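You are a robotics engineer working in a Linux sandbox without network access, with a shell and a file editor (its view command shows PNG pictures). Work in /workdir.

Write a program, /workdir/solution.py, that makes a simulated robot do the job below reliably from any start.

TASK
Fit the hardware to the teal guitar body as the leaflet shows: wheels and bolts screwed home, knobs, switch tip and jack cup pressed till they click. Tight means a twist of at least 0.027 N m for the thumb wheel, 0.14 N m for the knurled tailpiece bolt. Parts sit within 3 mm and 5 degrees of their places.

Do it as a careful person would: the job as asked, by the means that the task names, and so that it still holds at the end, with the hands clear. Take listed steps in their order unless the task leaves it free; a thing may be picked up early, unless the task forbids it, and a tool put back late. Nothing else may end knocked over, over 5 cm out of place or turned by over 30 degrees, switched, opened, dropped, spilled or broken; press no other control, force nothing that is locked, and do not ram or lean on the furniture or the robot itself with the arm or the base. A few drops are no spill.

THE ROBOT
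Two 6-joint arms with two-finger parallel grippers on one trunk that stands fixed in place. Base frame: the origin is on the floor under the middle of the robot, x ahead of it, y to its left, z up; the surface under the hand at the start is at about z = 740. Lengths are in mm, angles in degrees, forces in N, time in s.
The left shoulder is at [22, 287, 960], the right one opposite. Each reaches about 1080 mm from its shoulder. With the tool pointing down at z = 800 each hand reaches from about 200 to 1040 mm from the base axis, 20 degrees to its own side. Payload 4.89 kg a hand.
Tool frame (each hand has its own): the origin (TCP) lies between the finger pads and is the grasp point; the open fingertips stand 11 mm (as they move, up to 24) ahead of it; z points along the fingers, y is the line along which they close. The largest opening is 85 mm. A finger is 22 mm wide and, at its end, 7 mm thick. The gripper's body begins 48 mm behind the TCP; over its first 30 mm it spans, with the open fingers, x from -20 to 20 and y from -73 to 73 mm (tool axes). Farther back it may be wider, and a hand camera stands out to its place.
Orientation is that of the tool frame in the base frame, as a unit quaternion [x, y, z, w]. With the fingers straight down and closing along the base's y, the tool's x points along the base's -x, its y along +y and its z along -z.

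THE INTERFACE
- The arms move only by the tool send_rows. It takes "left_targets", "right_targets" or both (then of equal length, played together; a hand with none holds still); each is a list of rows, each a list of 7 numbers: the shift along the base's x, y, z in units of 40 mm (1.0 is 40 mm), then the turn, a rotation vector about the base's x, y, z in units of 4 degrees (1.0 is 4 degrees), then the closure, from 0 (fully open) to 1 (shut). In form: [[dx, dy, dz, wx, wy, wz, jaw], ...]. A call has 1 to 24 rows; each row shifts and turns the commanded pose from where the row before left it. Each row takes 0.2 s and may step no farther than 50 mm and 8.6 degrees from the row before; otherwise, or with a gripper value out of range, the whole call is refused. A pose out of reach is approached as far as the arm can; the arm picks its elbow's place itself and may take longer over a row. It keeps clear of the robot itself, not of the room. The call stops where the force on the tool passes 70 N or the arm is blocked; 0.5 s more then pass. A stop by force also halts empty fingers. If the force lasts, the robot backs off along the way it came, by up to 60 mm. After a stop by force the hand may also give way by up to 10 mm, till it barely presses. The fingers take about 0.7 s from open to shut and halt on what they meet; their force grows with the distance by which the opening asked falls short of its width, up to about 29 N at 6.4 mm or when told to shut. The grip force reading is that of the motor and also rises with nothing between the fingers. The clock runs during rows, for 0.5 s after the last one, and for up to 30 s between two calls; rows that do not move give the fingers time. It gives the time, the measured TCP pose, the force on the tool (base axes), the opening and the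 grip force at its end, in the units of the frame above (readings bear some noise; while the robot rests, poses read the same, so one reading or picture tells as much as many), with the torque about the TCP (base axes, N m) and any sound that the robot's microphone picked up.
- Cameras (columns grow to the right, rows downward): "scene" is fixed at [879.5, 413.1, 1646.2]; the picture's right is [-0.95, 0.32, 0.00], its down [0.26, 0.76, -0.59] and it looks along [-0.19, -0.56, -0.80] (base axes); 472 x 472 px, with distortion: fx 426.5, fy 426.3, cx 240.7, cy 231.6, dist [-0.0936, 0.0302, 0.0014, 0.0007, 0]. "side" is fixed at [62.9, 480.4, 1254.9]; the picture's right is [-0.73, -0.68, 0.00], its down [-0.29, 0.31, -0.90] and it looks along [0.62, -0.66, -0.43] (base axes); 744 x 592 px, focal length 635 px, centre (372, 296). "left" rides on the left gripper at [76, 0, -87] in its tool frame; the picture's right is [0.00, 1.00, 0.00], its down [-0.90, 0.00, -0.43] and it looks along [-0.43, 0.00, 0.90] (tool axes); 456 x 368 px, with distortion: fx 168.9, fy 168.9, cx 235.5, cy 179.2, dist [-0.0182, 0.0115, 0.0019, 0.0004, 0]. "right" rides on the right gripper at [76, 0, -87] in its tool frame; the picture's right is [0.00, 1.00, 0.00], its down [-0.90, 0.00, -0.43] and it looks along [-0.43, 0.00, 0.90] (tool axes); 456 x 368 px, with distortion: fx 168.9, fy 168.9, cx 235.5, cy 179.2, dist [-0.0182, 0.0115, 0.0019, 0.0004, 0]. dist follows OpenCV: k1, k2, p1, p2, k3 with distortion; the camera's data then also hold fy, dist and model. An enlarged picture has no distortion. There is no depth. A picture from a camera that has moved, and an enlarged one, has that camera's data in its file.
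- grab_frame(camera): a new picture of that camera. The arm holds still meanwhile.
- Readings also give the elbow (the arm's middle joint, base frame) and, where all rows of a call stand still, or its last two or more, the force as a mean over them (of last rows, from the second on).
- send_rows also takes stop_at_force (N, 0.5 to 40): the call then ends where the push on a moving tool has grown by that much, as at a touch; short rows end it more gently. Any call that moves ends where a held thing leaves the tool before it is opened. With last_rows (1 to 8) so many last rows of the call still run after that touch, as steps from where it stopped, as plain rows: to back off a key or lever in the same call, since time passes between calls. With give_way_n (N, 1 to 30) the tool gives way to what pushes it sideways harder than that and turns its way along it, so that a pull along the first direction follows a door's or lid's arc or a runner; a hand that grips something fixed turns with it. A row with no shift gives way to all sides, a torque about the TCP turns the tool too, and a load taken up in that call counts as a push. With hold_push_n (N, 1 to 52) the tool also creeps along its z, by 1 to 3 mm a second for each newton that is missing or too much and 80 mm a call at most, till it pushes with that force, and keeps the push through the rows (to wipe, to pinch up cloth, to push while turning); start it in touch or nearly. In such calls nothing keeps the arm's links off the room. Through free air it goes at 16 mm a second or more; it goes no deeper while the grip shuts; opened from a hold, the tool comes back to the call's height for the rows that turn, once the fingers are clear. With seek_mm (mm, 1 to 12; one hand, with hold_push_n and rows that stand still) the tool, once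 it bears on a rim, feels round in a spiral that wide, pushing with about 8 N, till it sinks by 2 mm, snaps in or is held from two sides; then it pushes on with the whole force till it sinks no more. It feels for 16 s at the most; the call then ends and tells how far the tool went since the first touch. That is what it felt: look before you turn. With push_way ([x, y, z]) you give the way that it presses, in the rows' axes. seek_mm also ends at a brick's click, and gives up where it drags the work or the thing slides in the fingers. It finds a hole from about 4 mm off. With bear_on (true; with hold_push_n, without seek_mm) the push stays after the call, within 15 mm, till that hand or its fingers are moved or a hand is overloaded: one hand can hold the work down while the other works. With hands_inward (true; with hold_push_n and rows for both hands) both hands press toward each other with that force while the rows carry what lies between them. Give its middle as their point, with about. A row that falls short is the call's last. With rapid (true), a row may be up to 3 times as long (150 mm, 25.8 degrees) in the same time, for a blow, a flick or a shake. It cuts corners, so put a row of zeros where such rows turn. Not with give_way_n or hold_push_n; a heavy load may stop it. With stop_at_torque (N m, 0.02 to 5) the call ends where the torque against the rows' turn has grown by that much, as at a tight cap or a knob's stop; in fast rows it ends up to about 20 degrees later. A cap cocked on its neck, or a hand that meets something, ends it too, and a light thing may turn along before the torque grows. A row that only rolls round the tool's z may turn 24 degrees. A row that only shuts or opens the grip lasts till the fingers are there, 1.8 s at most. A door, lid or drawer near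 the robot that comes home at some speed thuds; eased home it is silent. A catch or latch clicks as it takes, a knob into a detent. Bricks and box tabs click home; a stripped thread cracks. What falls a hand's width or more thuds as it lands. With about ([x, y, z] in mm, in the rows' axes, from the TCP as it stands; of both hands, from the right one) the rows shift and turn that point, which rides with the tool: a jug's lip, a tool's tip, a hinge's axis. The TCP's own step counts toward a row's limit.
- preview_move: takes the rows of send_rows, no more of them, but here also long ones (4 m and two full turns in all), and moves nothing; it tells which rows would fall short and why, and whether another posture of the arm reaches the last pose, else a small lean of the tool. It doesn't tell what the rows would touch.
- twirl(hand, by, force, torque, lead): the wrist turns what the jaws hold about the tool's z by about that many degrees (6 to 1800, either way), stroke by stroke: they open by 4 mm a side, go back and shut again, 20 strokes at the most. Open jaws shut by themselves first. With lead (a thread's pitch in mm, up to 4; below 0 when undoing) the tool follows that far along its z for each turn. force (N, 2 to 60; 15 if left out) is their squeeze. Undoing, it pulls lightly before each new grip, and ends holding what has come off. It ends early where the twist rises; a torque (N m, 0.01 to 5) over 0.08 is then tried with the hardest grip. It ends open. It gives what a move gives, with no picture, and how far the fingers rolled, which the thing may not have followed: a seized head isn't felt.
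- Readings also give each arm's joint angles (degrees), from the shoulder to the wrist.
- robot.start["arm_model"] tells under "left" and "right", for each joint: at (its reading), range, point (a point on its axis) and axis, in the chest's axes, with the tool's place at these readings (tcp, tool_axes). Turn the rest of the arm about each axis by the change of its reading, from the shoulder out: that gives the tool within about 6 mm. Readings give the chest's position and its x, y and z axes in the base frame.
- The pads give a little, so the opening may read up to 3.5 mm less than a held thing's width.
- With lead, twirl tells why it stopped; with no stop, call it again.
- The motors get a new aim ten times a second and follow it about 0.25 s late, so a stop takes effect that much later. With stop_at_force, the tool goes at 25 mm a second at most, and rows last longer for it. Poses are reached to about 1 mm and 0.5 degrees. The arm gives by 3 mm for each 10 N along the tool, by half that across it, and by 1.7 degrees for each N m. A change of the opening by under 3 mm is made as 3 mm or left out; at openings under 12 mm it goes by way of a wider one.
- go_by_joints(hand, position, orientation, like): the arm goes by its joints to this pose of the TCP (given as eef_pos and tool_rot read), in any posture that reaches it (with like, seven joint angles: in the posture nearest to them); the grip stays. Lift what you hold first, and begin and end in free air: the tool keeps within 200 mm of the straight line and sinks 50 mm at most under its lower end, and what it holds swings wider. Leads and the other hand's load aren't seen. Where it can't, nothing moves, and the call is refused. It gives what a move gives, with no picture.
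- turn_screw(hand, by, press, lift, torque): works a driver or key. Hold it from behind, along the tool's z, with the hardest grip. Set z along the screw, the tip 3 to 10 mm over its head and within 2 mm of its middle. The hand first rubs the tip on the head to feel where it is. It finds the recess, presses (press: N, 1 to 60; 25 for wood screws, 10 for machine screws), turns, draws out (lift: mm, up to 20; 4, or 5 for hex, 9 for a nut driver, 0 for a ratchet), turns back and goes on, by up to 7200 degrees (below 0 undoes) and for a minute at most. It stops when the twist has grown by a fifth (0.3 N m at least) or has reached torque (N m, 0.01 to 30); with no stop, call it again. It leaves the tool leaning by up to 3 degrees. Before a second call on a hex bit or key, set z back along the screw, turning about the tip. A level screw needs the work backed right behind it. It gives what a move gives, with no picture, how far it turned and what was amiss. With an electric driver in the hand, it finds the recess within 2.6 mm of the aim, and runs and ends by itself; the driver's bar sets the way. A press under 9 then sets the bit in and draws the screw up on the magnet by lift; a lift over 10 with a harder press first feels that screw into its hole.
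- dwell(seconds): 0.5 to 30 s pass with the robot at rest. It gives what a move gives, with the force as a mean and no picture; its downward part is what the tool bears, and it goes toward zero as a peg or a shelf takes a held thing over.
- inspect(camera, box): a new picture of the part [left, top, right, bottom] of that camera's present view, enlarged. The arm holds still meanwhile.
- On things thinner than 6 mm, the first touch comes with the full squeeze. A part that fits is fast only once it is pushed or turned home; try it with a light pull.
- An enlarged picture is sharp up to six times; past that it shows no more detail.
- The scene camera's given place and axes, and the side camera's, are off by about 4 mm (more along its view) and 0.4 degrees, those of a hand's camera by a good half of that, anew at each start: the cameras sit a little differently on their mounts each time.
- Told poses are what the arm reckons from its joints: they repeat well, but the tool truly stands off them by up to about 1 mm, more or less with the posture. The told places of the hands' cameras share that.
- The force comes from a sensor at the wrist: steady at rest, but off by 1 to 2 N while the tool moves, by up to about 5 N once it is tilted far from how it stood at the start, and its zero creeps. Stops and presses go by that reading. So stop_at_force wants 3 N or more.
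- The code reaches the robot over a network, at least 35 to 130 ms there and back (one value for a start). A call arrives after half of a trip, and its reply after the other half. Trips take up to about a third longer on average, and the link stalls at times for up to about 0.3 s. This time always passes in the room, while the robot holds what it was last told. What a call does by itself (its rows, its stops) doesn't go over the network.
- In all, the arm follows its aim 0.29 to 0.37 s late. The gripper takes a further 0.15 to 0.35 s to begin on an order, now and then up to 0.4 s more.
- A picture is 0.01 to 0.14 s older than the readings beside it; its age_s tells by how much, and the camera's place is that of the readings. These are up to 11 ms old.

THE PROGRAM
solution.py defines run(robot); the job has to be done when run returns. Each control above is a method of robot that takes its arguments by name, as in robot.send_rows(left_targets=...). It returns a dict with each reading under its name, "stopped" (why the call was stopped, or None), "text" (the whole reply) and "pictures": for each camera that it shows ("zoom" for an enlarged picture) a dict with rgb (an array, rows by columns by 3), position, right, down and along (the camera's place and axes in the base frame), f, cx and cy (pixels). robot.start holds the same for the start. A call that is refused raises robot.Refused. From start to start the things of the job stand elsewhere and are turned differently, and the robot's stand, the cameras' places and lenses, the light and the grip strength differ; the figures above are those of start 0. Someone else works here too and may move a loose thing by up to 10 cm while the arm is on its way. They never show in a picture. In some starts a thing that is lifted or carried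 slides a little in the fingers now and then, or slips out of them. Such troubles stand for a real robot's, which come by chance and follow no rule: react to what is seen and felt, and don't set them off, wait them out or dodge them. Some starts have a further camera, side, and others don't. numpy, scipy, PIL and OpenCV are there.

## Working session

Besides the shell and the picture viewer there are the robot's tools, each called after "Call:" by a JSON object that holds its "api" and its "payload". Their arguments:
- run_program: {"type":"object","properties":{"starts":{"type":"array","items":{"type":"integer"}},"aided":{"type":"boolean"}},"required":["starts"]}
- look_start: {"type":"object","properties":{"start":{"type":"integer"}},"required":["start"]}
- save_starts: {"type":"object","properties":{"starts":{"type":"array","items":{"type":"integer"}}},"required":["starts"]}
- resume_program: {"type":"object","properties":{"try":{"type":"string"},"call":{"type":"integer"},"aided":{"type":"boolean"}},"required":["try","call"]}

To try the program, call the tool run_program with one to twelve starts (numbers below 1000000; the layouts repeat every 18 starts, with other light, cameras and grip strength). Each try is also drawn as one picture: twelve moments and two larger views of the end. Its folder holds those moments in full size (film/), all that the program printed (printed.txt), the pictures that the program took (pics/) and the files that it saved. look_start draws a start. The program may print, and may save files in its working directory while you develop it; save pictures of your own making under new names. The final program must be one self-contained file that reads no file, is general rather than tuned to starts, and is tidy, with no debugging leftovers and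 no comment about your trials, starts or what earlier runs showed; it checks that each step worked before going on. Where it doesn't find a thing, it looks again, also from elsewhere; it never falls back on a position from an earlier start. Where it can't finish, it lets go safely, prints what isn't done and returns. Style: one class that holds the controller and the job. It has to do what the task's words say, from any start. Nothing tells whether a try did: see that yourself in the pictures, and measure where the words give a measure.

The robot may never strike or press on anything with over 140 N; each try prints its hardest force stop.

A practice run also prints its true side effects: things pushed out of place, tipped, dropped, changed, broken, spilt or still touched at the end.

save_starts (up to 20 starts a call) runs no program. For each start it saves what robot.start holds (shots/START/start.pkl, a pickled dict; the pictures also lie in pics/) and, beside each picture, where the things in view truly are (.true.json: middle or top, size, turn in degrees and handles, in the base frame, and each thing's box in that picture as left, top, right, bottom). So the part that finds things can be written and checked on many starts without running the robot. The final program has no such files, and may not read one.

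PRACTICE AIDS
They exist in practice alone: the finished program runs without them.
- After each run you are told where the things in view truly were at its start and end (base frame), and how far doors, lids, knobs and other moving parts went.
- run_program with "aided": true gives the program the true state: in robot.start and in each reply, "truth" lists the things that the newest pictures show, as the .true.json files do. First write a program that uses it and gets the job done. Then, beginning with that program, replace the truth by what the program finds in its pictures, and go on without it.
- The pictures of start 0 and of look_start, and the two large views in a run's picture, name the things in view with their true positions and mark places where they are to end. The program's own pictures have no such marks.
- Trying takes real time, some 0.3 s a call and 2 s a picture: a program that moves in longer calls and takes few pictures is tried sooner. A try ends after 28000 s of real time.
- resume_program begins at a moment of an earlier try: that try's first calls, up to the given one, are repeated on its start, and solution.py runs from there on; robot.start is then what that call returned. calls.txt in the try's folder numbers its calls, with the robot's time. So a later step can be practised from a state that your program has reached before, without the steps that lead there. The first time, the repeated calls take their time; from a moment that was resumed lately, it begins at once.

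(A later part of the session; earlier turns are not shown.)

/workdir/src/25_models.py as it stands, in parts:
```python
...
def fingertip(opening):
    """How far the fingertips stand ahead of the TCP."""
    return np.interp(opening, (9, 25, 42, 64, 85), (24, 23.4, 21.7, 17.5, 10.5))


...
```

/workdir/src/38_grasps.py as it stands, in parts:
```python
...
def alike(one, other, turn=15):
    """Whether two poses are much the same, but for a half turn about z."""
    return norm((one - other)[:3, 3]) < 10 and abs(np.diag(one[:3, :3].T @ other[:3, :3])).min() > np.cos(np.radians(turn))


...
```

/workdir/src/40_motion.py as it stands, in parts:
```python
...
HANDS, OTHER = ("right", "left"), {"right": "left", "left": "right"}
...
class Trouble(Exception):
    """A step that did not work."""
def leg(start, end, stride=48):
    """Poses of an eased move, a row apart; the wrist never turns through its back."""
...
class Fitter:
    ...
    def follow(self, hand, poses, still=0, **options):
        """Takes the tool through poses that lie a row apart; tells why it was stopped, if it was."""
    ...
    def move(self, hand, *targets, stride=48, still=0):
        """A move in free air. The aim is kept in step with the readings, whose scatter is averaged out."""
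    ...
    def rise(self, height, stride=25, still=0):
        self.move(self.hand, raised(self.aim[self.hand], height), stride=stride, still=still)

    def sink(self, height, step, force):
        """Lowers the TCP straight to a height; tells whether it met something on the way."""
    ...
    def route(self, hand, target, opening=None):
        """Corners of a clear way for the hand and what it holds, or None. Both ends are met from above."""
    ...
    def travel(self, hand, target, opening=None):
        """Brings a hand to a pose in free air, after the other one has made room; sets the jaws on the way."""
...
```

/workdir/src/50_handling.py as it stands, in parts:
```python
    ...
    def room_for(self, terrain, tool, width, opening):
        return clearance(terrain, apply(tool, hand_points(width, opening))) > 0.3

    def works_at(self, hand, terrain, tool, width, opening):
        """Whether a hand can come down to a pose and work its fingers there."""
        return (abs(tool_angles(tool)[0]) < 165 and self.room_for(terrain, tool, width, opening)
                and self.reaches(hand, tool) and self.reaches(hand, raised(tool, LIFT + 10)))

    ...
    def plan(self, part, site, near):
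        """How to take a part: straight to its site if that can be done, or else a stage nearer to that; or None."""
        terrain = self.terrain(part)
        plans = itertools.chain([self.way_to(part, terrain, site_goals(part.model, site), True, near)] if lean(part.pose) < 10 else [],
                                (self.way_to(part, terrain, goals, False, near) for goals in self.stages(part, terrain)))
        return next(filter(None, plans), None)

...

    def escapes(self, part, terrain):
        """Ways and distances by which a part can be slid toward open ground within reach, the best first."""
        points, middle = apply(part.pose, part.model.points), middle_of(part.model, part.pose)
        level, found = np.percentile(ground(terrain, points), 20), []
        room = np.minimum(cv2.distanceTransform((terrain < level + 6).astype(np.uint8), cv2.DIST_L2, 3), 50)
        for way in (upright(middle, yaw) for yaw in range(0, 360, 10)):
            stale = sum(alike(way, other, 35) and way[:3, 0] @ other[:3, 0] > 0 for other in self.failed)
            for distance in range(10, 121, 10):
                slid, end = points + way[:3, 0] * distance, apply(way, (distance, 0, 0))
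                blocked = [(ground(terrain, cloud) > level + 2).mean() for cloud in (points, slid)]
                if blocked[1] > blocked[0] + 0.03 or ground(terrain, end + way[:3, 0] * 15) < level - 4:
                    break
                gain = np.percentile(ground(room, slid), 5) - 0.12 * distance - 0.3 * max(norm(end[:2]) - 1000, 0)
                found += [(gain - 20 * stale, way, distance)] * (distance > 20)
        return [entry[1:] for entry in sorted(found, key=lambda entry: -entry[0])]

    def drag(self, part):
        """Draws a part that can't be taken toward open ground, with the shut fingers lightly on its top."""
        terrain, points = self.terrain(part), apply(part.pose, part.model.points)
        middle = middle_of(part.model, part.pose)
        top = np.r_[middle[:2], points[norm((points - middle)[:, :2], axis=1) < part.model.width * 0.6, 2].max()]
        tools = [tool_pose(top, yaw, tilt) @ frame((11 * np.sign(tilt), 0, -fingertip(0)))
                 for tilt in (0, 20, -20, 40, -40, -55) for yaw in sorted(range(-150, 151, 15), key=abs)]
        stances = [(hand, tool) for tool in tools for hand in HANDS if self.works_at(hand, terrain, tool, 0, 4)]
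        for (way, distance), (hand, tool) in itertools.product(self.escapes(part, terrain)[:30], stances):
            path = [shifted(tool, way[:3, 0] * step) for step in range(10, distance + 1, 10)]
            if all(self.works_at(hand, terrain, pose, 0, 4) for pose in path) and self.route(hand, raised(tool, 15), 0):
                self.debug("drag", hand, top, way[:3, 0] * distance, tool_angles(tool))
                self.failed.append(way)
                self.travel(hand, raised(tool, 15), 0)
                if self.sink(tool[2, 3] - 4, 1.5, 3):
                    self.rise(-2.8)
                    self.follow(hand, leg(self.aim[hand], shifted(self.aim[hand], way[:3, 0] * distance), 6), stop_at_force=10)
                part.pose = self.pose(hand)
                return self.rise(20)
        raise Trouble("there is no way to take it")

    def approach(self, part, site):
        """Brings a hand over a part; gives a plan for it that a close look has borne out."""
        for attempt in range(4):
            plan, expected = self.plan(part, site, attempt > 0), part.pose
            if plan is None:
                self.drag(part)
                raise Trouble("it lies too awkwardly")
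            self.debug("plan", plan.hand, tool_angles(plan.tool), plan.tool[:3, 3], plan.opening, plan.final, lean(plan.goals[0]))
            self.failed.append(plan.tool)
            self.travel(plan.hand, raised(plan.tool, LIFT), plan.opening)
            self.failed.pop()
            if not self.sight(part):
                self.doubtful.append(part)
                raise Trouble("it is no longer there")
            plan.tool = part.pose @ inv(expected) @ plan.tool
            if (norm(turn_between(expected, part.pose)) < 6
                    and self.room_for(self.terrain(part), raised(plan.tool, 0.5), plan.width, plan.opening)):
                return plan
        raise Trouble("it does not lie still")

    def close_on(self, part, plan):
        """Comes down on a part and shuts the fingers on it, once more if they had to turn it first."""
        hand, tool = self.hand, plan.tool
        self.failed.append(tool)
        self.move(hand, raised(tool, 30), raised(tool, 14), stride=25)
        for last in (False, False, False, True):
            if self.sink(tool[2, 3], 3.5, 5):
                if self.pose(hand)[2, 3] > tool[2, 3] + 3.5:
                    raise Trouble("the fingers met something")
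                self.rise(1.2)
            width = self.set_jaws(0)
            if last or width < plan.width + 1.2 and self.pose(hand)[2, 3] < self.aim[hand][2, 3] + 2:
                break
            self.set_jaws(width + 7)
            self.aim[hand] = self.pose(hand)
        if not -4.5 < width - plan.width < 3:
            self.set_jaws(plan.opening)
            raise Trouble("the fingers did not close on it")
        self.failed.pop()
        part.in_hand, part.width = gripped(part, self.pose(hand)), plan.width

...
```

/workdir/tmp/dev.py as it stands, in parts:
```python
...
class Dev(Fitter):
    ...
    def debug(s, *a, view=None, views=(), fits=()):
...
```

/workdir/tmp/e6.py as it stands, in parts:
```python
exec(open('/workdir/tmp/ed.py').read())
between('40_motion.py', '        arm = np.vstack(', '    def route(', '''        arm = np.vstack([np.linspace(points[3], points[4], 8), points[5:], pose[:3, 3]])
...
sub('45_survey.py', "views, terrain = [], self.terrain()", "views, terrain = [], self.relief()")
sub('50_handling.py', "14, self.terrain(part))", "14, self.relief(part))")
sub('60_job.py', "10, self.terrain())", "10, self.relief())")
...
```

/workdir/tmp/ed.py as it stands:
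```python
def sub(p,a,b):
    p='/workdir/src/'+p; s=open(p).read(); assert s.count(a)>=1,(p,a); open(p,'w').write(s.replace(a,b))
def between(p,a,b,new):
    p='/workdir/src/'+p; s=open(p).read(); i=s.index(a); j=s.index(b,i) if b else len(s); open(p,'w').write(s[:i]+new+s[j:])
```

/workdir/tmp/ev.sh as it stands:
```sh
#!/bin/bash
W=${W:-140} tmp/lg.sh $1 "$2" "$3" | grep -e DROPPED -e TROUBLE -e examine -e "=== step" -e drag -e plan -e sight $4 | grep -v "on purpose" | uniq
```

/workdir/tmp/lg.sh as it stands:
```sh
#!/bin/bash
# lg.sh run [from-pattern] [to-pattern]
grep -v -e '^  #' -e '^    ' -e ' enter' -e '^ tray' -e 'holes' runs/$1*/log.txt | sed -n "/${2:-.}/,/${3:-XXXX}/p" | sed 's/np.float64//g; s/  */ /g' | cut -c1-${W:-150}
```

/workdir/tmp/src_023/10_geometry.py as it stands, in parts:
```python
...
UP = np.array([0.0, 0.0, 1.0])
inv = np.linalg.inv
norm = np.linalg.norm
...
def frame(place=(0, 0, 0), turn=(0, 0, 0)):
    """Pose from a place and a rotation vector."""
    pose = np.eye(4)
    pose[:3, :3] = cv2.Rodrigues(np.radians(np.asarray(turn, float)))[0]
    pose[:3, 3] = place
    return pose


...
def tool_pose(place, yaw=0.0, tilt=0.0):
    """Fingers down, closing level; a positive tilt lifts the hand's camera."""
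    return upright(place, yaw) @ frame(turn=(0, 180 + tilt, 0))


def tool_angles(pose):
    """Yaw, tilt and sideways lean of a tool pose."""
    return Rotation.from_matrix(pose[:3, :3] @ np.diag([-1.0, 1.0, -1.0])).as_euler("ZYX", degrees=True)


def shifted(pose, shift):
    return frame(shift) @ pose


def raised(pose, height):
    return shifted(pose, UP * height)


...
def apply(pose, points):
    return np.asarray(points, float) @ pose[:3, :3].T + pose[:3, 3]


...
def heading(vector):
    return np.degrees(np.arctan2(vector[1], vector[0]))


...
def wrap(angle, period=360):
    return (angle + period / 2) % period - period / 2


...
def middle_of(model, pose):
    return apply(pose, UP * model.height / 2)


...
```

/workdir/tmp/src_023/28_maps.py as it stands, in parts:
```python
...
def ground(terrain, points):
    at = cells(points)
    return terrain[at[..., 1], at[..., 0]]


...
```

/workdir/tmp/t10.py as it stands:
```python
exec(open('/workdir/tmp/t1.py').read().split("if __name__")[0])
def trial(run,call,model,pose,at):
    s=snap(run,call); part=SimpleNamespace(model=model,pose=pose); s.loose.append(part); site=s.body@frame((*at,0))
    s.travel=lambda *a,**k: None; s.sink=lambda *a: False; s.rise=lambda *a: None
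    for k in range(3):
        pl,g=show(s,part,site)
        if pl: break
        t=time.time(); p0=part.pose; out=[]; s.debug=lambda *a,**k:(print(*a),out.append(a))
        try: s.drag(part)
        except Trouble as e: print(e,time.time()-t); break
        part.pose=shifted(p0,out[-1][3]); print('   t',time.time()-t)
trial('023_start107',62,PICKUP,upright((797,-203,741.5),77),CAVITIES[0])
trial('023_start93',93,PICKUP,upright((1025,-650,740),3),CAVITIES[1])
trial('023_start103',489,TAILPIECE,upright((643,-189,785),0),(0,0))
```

View /workdir/tmp/a.png

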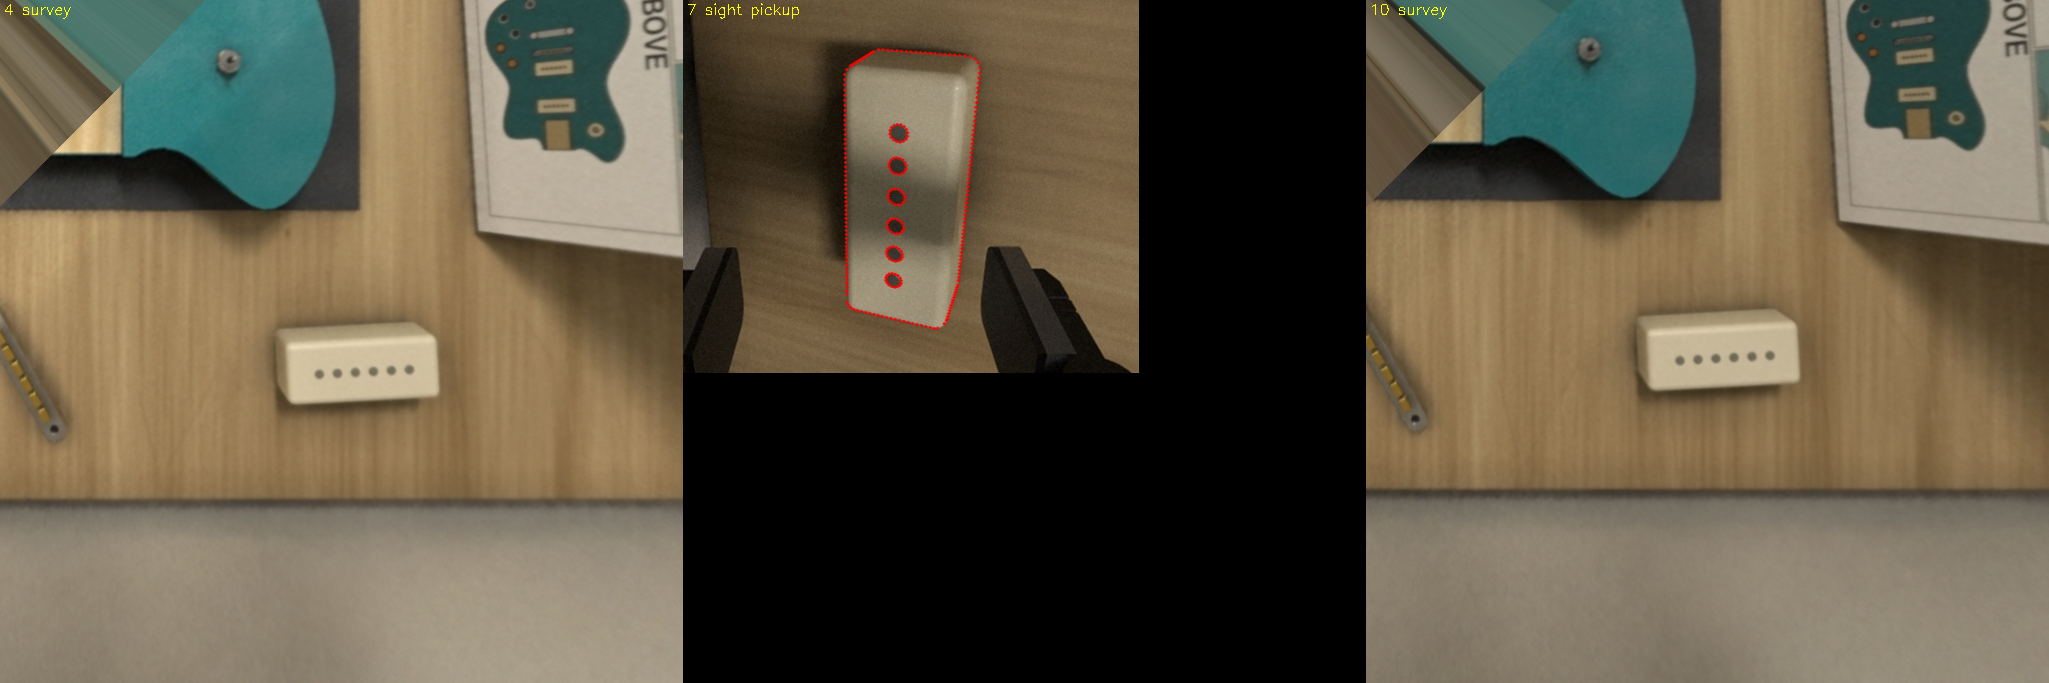

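```bash
cd /workdir; cat > tmp/e7.py <<'EOF'
exec(open('/workdir/tmp/ed.py').read())
between('50_handling.py', '    def escapes(self', '    def approach(self', '''    def escapes(self, part, terrain):
        """Ways and distances by which a part can be slid toward open ground within reach, the best first."""
        points, middle = apply(part.pose, part.model.points), middle_of(part.model, part.pose)
        level, found = np.percentile(ground(terrain, points), 20), []
        higher = terrain > level + (4 if (ground(terrain, points) > level + 2).mean() > 0.02 else 2)
        room = np.minimum(cv2.distanceTransform((terrain < level + 6).astype(np.uint8), cv2.DIST_L2, 3), 40)
        for way in (upright(middle, yaw) for yaw in range(0, 360, 10)):
            stale = sum(alike(way, other, 35) and way[:3, 0] @ other[:3, 0] > 0 for other in self.failed)
            for distance in range(10, 121, 10):
                slid, end = points + way[:3, 0] * distance, apply(way, (distance, 0, 0))
                if (ground(higher, slid).mean() > ground(higher, points).mean() + 0.03
                        or ground(terrain, end + way[:3, 0] * 15) < level - 4):
                    break
                gain = ground(room, slid).mean() - 0.05 * distance - 0.3 * max(norm(end[:2]) - 1000, 0)
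                found += [(gain - 15 * stale, way, distance)] * (distance > 20)
        return [entry[1:] for entry in sorted(found, key=lambda entry: -entry[0])]

    def touches(self, part, way):
        """Poses of the shut fingers that slide a part along a way, each with how deep they then press: behind it, or on its top."""
        points = apply(inv(way) @ part.pose, part.model.points)
        behind = points[abs(points[:, 1]) < 11, 0].min() - 13, 0, np.interp(0.35, (0, 1), np.sort(points[:, 2])[[0, -1]])
        on_top = 0, 0, points[norm(points[:, :2], axis=1) < part.model.width * 0.6, 2].max()
        for point, press, yaws in ((behind, 0, heading(way[:3, 0]) + np.arange(0, 360, 90)), (on_top, 2.8, range(-150, 151, 30))):
            for tilt, yaw in itertools.product((0, 20, -20, 40, -40, -55), sorted(wrap(np.array(yaws)), key=abs)):
                yield tool_pose(apply(way, point), yaw, tilt) @ frame((11 * np.sign(tilt), 0, -fingertip(0))), press

    def slide(self, part):
        """Slides a part that can't be taken toward open ground."""
        terrain, with_part = self.terrain(part), self.terrain()
        for way, distance in self.escapes(part, terrain)[:30]:
            for (tool, press), hand in itertools.product(self.touches(part, way), HANDS):
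                path = [shifted(tool, way[:3, 0] * step) for step in range(0, distance + 1, 10)]
                if ((press or self.room_for(with_part, tool, 0, 0)) and all(self.works_at(hand, terrain, pose, 0, 4) for pose in path)
                        and self.route(hand, raised(tool, 35), 0)):
                    self.debug("slide", hand, tool[:3, 3], way[:3, 0] * distance, tool_angles(tool), press)
                    self.failed.append(way)
                    self.travel(hand, raised(tool, 35), 0)
                    if self.sink(tool[2, 3] - 1.5 * press, 2.5, 3):
                        self.rise(-2.8)
                    self.follow(hand, leg(self.aim[hand], shifted(self.aim[hand], way[:3, 0] * distance), 6), stop_at_force=5 + 2 * press)
                    part.pose = shifted(part.pose, (self.aim[hand] - tool)[:3, 3])
                    return self.move(hand, shifted(self.aim[hand], way[:3, 0] * (press - 2.8) + UP * 10), stride=10)
        raise Trouble("there is no way to take it")

''')
sub('50_handling.py', 'self.drag(part)', 'self.slide(part)')
sub('50_handling.py', "if not -4.5 < width - plan.width < 3:", "if not -4.5 < width - plan.width < max(3, 0.2 * plan.width * (not plan.final)):")
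EOF
python tmp/e7.py; sed -i 's/-e drag/-e slide/' tmp/ev.sh
python - <<'EOF'
s=open('/workdir/tmp/t10.py').read()
s=s.replace('s.drag(part)','s.slide(part)').replace("s.rise=lambda *a: None","s.rise=s.move=s.follow=lambda *a,**k: None").replace("upright((797,-203,741.5),77)","upright((797,-203,742),77)@frame(turn=(0,4,0))@frame(turn=(0,0,0))")
open('/workdir/tmp/t10.py','w').write(s)
EOF
python tmp/t10.py;  MAXCALLS=130 MAXTROUBLE=4 STOP=1 tmp/rs.sh 023_start107 62
```

```text
   pickup [ 797. -202.  756.] 4 -> right [77.  4.  0.] 41 False [45. 62.  0.] 0 gap 0.0 [ 0. -0. -0.] 0.7 s
   pickup [1025. -650.  740.] 0 NONE 1.2
there is no way to take it 1.5759124755859375
   tailpiece [ 643. -189.  785.] 0 NONE 0.4
slide right [ 643. -189.  822.] [-75.18 -27.36   0.  ] [0. 0. 0.] 2.8
   t 0.21213603019714355
   tailpiece [ 568. -216.  792.] 0 -> right [0. 0. 0.] 32 True [0. 0. 0.] 0 gap 0.0 [-0. -0.  0.] 0.2 s
```

Call:
{"api": "resume_program", "payload": {"try": "023_start107", "call": 62}}

```text
start 107: the program ran to its end; ended at 281 s after 74 calls; force stops 0; side effects: none; picture: runs/031_start107/film.png
truly, at the start (base frame, mm): cream pickup middle [878.0, -349.0, 754.0], turned -86.0 degrees; cream pickup middle [692.0, -488.0, 754.0], turned 52.0 degrees; six-saddle bridge middle [860.0, -504.0, 746.0], turned 115.0 degrees; tailpiece middle [548.0, -524.0, 746.0], turned -138.0 degrees; cream switch ring middle [582.0, 145.0, 765.0], turned -90.0 degrees; thumb wheel middle [630.0, 170.0, 766.0], turned -90.0 degrees; knurled tailpiece bolt middle [745.0, 170.0, 758.0], turned -90.0 degrees; orange ribbed knob middle [513.0, 150.0, 748.0], turned -3.0 degrees; black ribbed knob middle [470.0, 270.0, 748.0], turned 9.0 degrees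; thumb wheel middle [643.0, 132.0, 758.0], turned -92.0 degrees; knurled tailpiece bolt middle [745.0, 120.0, 758.0], turned -90.0 degrees; orange ribbed knob middle [521.0, 225.0, 748.0], turned -160.0 degrees; black ribbed knob middle [615.0, 222.0, 748.0], turned 47.0 degrees; cream switch tip middle [611.0, 140.0, 761.0], turned -154.0 degrees; jack cup middle [685.0, 120.0, 759.0], turned -90.0 degrees; black lead middle [519.0, 316.0, 743.0]
truly, at the end (base frame, mm): cream pickup middle [797.0, -203.0, 756.0], turned 166.0 degrees; cream pickup middle [692.0, -488.0, 754.0], turned 52.0 degrees; six-saddle bridge middle [860.0, -504.0, 746.0], turned 115.0 degrees; tailpiece middle [548.0, -524.0, 746.0], turned -138.0 degrees; cream switch ring middle [582.0, 145.0, 765.0], turned -90.0 degrees; thumb wheel middle [630.0, 170.0, 766.0], turned -90.0 degrees; knurled tailpiece bolt middle [745.0, 170.0, 758.0], turned -90.0 degrees; orange ribbed knob middle [513.0, 150.0, 748.0], turned -3.0 degrees; black ribbed knob middle [470.0, 270.0, 748.0], turned 9.0 degrees; thumb wheel middle [643.0, 132.0, 758.0], turned -92.0 degrees; knurled tailpiece bolt middle [745.0, 120.0, 758.0], turned -90.0 degrees; orange ribbed knob middle [521.0, 225.0, 748.0], turned -160.0 degrees; black ribbed knob middle [615.0, 222.0, 748.0], turned 47.0 degrees; cream switch tip middle [611.0, 140.0, 761.0], turned -154.0 degrees; jack cup middle [685.0, 120.0, 759.0], turned -90.0 degrees; leaflet middle [946.0, -68.0, 873.0], turned -95.0 degrees
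T pickup it lies too awkwardly
T pickup it lies too awkwardly
T pickup it lies too awkwardly
T pickup it lies too awkwardly
stop after 0
```

```bash
cd /workdir; tmp/lg.sh 031 | head -40; grep -A7 "^ slide" runs/031*/log.txt | cut -c1-170 | head -20
```

```text
 === step pickup 0 call 62
[0] survey [ 673.2 -173.7 740. ]
[2] examine pickup [ 796.63 -202.84 756.3 ] 3.99 0.89 0.92 1.81
 slide right [ 796.63 -202.84 795.33] [-22.98 -19.28 0. ] [0. 0. 0.] 2.8
 TROUBLE it lies too awkwardly
 === step pickup 1 call 76
[3] body [-0.52 -0.69 0.14] 0.19 0.83 0.82
[4] on site pickup [ -4.13 0.79 -19.17] -0.0 0.46
[5] survey [ 790.72 -205.64 740. ]
[7] examine pickup [ 796.89 -202.89 756.37] 4.02 0.92 0.95 1.88
 slide right [ 796.89 -202.89 795.43] [-19.28 22.98 0. ] [0. 0. 0.] 2.8
 TROUBLE it lies too awkwardly
 === step pickup 2 call 96
[8] body [ 0. -0.26 -0.01] 0.21 0.83 0.82
[9] on site pickup [ -4.26 0.67 -19.08] 0.0 0.45
[10] survey [ 787.41 -192.37 740. ]
[12] examine pickup [ 797.07 -202.74 756.04] 4.06 0.91 0.94 1.87
 slide right [ 797.07 -202.74 795.11] [-30. 0. 0.] [0. 0. 0.] 2.8
 TROUBLE it lies too awkwardly
 === step pickup 3 call 116
[13] body [ 0.18 0.06 -0.07] 0.21 0.83 0.83
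[14] on site pickup [ -4.29 0.93 -19.22] 0.0 0.45
[15] survey [ 765.98 -202.62 740. ]
[17] examine pickup [ 795.86 -202.74 756.27] 4.29 0.87 0.9 1.87
 slide right [ 795.86 -202.74 795.39] [ 0. 30. 0.] [0. 0. 0.] 2.8
 TROUBLE it lies too awkwardly
 slide right [ 796.63 -202.84  795.33] [-22.98 -19.28   0.  ] [0. 0. 0.] 2.8
  #10 t147/4 r 11  [796.9, -202.9, 830.1] [0.2, 0.1, -0.2] F[0.1, -0.1, 0.8] Tz-0.01 w0.0 g30.1 
    off [ 0.27 -0.06 -0.23] [-0.23  0.11  0.23]
  #11 t151/5 r 16 {'stop_at_force': 3} [797.0, -203.0, 795.1] [0.2, 0.2, -0.2] F[-0.6, -0.2, 1.3] Tz0.0 w0.0 g30.3 stopped in row 16 (rightF's li
  #12 t152/1 r 1  [797.0, -203.0, 795.1] [0.2, 0.2, -0.2] F[-1.6, -0.5, 6.4] Tz0.02 w0.0 g28.4 
  #13 t154/2 r 7 {'stop_at_force': 10.6} [791.7, -205.7, 795.6] [0.2, 0.0, 0.0] F[-1.7, -0.6, 2.3] Tz0.01 w0.0 g30.5 stopped in row 4 (rightF's lin
  #14 t155/1 r 2  [791.9, -205.2, 805.3] [0.2, -0.1, -0.0] F[-0.4, 0.7, -0.9] Tz-0.01 w0.0 g30.7 
 TROUBLE it lies too awkwardly
--
 slide right [ 796.89 -202.89  795.43] [-19.28  22.98   0.  ] [0. 0. 0.] 2.8
  #30 t190/6 r 11  [797.2, -203.0, 830.7] [0.1, 0.1, 0.1] F[-0.8, 0.5, 0.4] Tz0.01 w0.0 g26.9 
    off [ 0.31 -0.11  0.27] [0.11 0.11 0.11]
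  #31 t193/5 r 16 {'stop_at_force': 3} [797.3, -202.9, 795.1] [0.1, 0.1, 0.1] F[0.2, 0.3, 1.1] Tz0.02 w0.0 g28.5 stopped in row 16 (rightF's li
  #32 t194/1 r 1  [797.3, -202.9, 795.1] [0.1, 0.2, 0.0] F[-1.2, 0.0, 6.6] Tz0.03 w0.0 g27.9 
  #33 t196/3 r 7 {'stop_at_force': 10.6} [788.4, -192.4, 795.4] [0.1, 0.2, -0.1] F[-3.0, 1.8, 5.3] Tz-0.03 w0.0 g27.2 stopped in row 5 (rightF's lin
  #34 t197/2 r 2  [789.4, -193.9, 802.1] [0.1, 0.1, -0.2] F[-0.7, 0.2, -0.5] Tz-0.02 w0.0 g27.6 
 TROUBLE it lies too awkwardly
--
 slide right [ 797.07 -202.74  795.11] [-30.   0.   0.] [0. 0. 0.] 2.8
  #50 t232/7 r 11  [796.8, -202.5, 829.7] [-0.1, -0.2, -0.2] F[0.0, 0.3, 0.0] Tz0.0 w0.0 g30.5 
```

```bash
cd /workdir; ls; wc -l src/*.py; cat build.sh; cat tmp/dev.py; cat tmp/main_dev.py; ls runs | tail -30
```

```text
__pycache__
build.sh
pics
runs
shots
solution.py
src
start0
tmp
  123 src/10_geometry.py
  104 src/20_shapes.py
  137 src/25_models.py
   39 src/28_maps.py
  178 src/30_vision.py
  205 src/35_finding.py
   55 src/38_grasps.py
  249 src/40_motion.py
  229 src/45_survey.py
  283 src/50_handling.py
  206 src/60_job.py
 1808 total
#!/bin/bash
# usage: [DROP="{'all': .5}"] [SEED=0] build.sh [snapshot]
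(cat src/*.py tmp/dev.py; echo "DROP = ${DROP:-dict()}; SEED = ${SEED:-0}; STOP = ${STOP:-99}; TUMBLE = ${TUMBLE:-0}; SKIP = ${SKIP:-()}; MAXCALLS = ${MAXCALLS:-1400}; MAXTIME = ${MAXTIME:-99999}; MAXTROUBLE = ${MAXTROUBLE:-6}"; if [ -n "$1" ]; then echo "RESUME = '$1'"; else echo "RESUME = None"; fi; cat tmp/main_dev.py) > solution.py && python -c "import solution"


import pickle, time
np.set_printoptions(suppress=True, linewidth=220, precision=2)


class Spy:
    def __init__(s, robot):
        s.r = robot; s.start = robot.start; s.Refused = robot.Refused; s.f = open('log.txt', 'w'); s.t0 = time.time(); s.n = 0; s.truth = robot.start.get('truth')

    def __getattr__(s, name):
        def call(**kw):
            if s.n >= MAXCALLS or time.time() - s.t0 > MAXTIME: raise KeyboardInterrupt
            t0 = time.time(); r = getattr(s.r, name)(**kw); s.n += 1; t0 = time.time() - t0
            if r.get('truth'): s.truth = r['truth']
            if 'time' in r and name != 'grab_frame':
                h = kw.get('hand') or ('left' if 'left_targets' in kw else 'right')
                rows = kw.get(h + '_targets'); o = {k: v for k, v in kw.items() if 'targets' not in k and k != 'hand'}
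                P = frame(r[h + '_eef_pos']); P[:3, :3] = Rotation.from_quat(r[h + '_tool_rot']).as_matrix()
                extra = [l for l in r['text'].split('\n') if l.strip() and not l.startswith(('left_', 'right_', 'chest', 'time', 'truth', 'left joints', 'right joints'))]
                print(f"  #{s.n} t{r['time']:.0f}/{t0:.0f} {h[0]} {name if not rows else len(rows)} {o or ''} {r[h+'_eef_pos']} {tool_angles(P).round(1).tolist()} F{r[h+'_force']} Tz{r[h+'_torque'][2]} w{r[h+'_width']} g{r[h+'_grasp_force']} {' | '.join(l[:150].replace(' hand): the force on the tool changed by as much as was asked; the commanded pose now lies on the row', 'F')[:(30 if 'force on the tool changed' in l else 150)] for l in extra)}", file=s.f, flush=True)
            return r
        return call


NAMES = {id(v): k for k, v in globals().items() if isinstance(v, SimpleNamespace)}


class Dev(Fitter):
    def __init__(s, robot, resume=None):
        s.shots = []; s.n0 = 0
        if not resume: return Fitter.__init__(s, Spy(robot))
        p = pickle.Unpickler(open(resume, 'rb')); p.persistent_load = lambda k: globals()[k]
        d, start = p.load(); s.robot = Spy(robot); s.robot.start = {**robot.start, **start}
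        Fitter.__init__(s, s.robot); vars(s).update(d); s.ready = True; s.n0 = int(resume.split('snap_')[1][:-4])

    def debug(s, *a, view=None, views=(), fits=()):
        tag = ''
        if a[0] == '=== step':
            with open(f'snap_{s.robot.n + s.n0}.pkl', 'wb') as f:
                p = pickle.Pickler(f); p.persistent_id = lambda o: NAMES.get(id(o))
                p.dump(({k: v for k, v in vars(s).items() if k not in ('robot', 'state', 'shots', 'solved', 'n0', 'get_ready', 'rng', 'dropped', 'troubles')}, {k: s.robot.start[k] for k in ('pictures', 'arm_model')}))
            a += (f'call {s.robot.n + s.n0}',); s.dump()
        for view in [view] if view is not None else views:
            tag = f'[{len(s.shots)}]'
            s.shots.append(dict(name=' '.join(x for x in a[:2] if isinstance(x, str)), rgb=view.rgb, pose=view.pose, focal=view.focal, centre=view.centre, screens=view.screens, n=s.robot.n, things=[(p, NAMES[id(m)]) for p, m in s.standing()], world=(s.body, s.mat, s.tray, s.leaflet, s.table_end), fitted=[(at, NAMES[id(m)]) for at, m in s.fitted], loose=[(q.pose, NAMES[id(q.model)]) for q in s.loose],
                                fits=[([k for k, v in globals().items() if v is m][0], p) for m, p in fits], truth=s.robot.truth, tool=s.pose(s.hand) if s.hand else None))
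        print(tag, *[round(x, 2) if isinstance(x, float) else x for x in a], file=s.robot.f, flush=True)

    def fit(s, model, at, feature, again):
        if len(s.fitted) >= STOP: raise KeyboardInterrupt
        if len(s.fitted) in SKIP:
            s.skipped = getattr(s, 'skipped', []) + [model]; s.fitted.append(((*at, -40), SimpleNamespace(**vars(model)))); NAMES[id(s.fitted[-1][1])] = NAMES[id(model)]; return
        try: Fitter.fit(s, model, at, feature, again)
        except Trouble as trouble:
            if 'on purpose' not in str(trouble):
                print('T', model.name[:12], str(trouble)[:32]); s.troubles = getattr(s, 'troubles', 0) + (3 if 'nowhere' in str(trouble) else 1)
                if s.troubles >= MAXTROUBLE: s.debug('TROUBLE', str(trouble)); raise KeyboardInterrupt
            raise

    def travel(s, hand, target, opening=None):
        if not hasattr(s, 'rng'): s.rng = np.random.default_rng(int(abs(s.aim['right'][0, 3]) * 1000) + SEED); s.dropped = set()
        key = len(s.fitted)
        if s.held and key not in s.dropped and lean(s.held.pose) < 10 and s.rng.random() < DROP.get(s.held.model.name, DROP.get('all', 0)) and norm((target - s.aim[hand])[:2, 3]) > 60 and (way := s.route(hand, target)):
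            s.dropped.add(key)
            if s.rng.random() < TUMBLE: s.tumble(hand)
            poses = legs([s.aim[hand], *way], 32); k = int(s.rng.integers(1, len(poses)))
            poses = [s.aim[hand]] + poses[:k + 4]
            rows = [[*map(float, np.r_[(b - a)[:3, 3] / 40, turn_between(a, b) / 4]), 1.0 if i < k else closure_for(s.held.width + 14)] for i, (a, b) in enumerate(zip(poses, poses[1:]))]
            rows += [[0] * 6 + rows[-1][6:]] * 3
            for j in range(len(rows) % 24 - 24 if len(rows) % 24 else 0, len(rows), 24): s.note(s.robot.send_rows(**{hand + '_targets': rows[max(j, 0):j + 24]}))
            s.aim[hand] = s.pose(hand); s.closure[hand] = rows[-1][6]; s.held.pose = s.pose(hand); s.debug('DROPPED', s.held.model.name, s.pose(hand)[:3, 3]); s.lose(s.held)
            raise Trouble('dropped on purpose')
        Fitter.travel(s, hand, target, opening)

    def tumble(s, hand):
        part, ter = s.held, s.terrain(s.held, 3)
        for _ in range(200):
            at = apply(s.body, (s.rng.uniform(-150, 200), s.rng.uniform(-380, 200), 30))
            T = upright(at, s.rng.uniform(-80, 80)) @ frame(turn=(0, 0 if part.model.long else s.rng.uniform(-30, 70), 0)) @ frame(turn=(s.rng.choice([-1, 1]) * s.rng.uniform(50, 75), 0, 0)) @ frame(turn=(0, 180, 0))
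            T = raised(T, 4 - clearance(ter, np.vstack([apply(T, hand_points(part.width, part.width + 30)), apply(T @ part.in_hand, part.model.points)])))
            if T[2, 3] - ground(ter, T[:3, 3]) < 65 and T[2, 3] < 860 and s.reaches(hand, T) and s.route(hand, T):
                Fitter.travel(s, hand, T); s.set_jaws(part.width + 25); s.move(hand, T @ frame(-UP * 40)); part.pose = T; s.debug('DROPPED tumbling', part.model.name, T[:3, 3]); s.lose(part)
                raise Trouble('dropped on purpose')

    def dump(s):
        pickle.dump(s.shots, open('shots.pkl', 'wb'))



def run(robot):
    s = Dev(robot, RESUME)
    try:
        s.run()
    except KeyboardInterrupt:
        print('stop after', len(s.fitted))
    except Exception as e:
        import traceback
        print('CRASH', repr(e)[:100]); traceback.print_exc(file=s.robot.f)
    s.robot.f.flush(); s.dump()
022_start72
022_start73
022_start75
022_start81
022_start84
022_start85
022_start86
022_start87
022_start88
022_start89
023_start102
023_start103
023_start104
023_start105
023_start106
023_start107
023_start90
023_start91
023_start93
023_start94
023_start95
023_start99
024_start106
025_start106
026_start104
027_start107
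028_start93
029_start107
030_start93
031_start107
```

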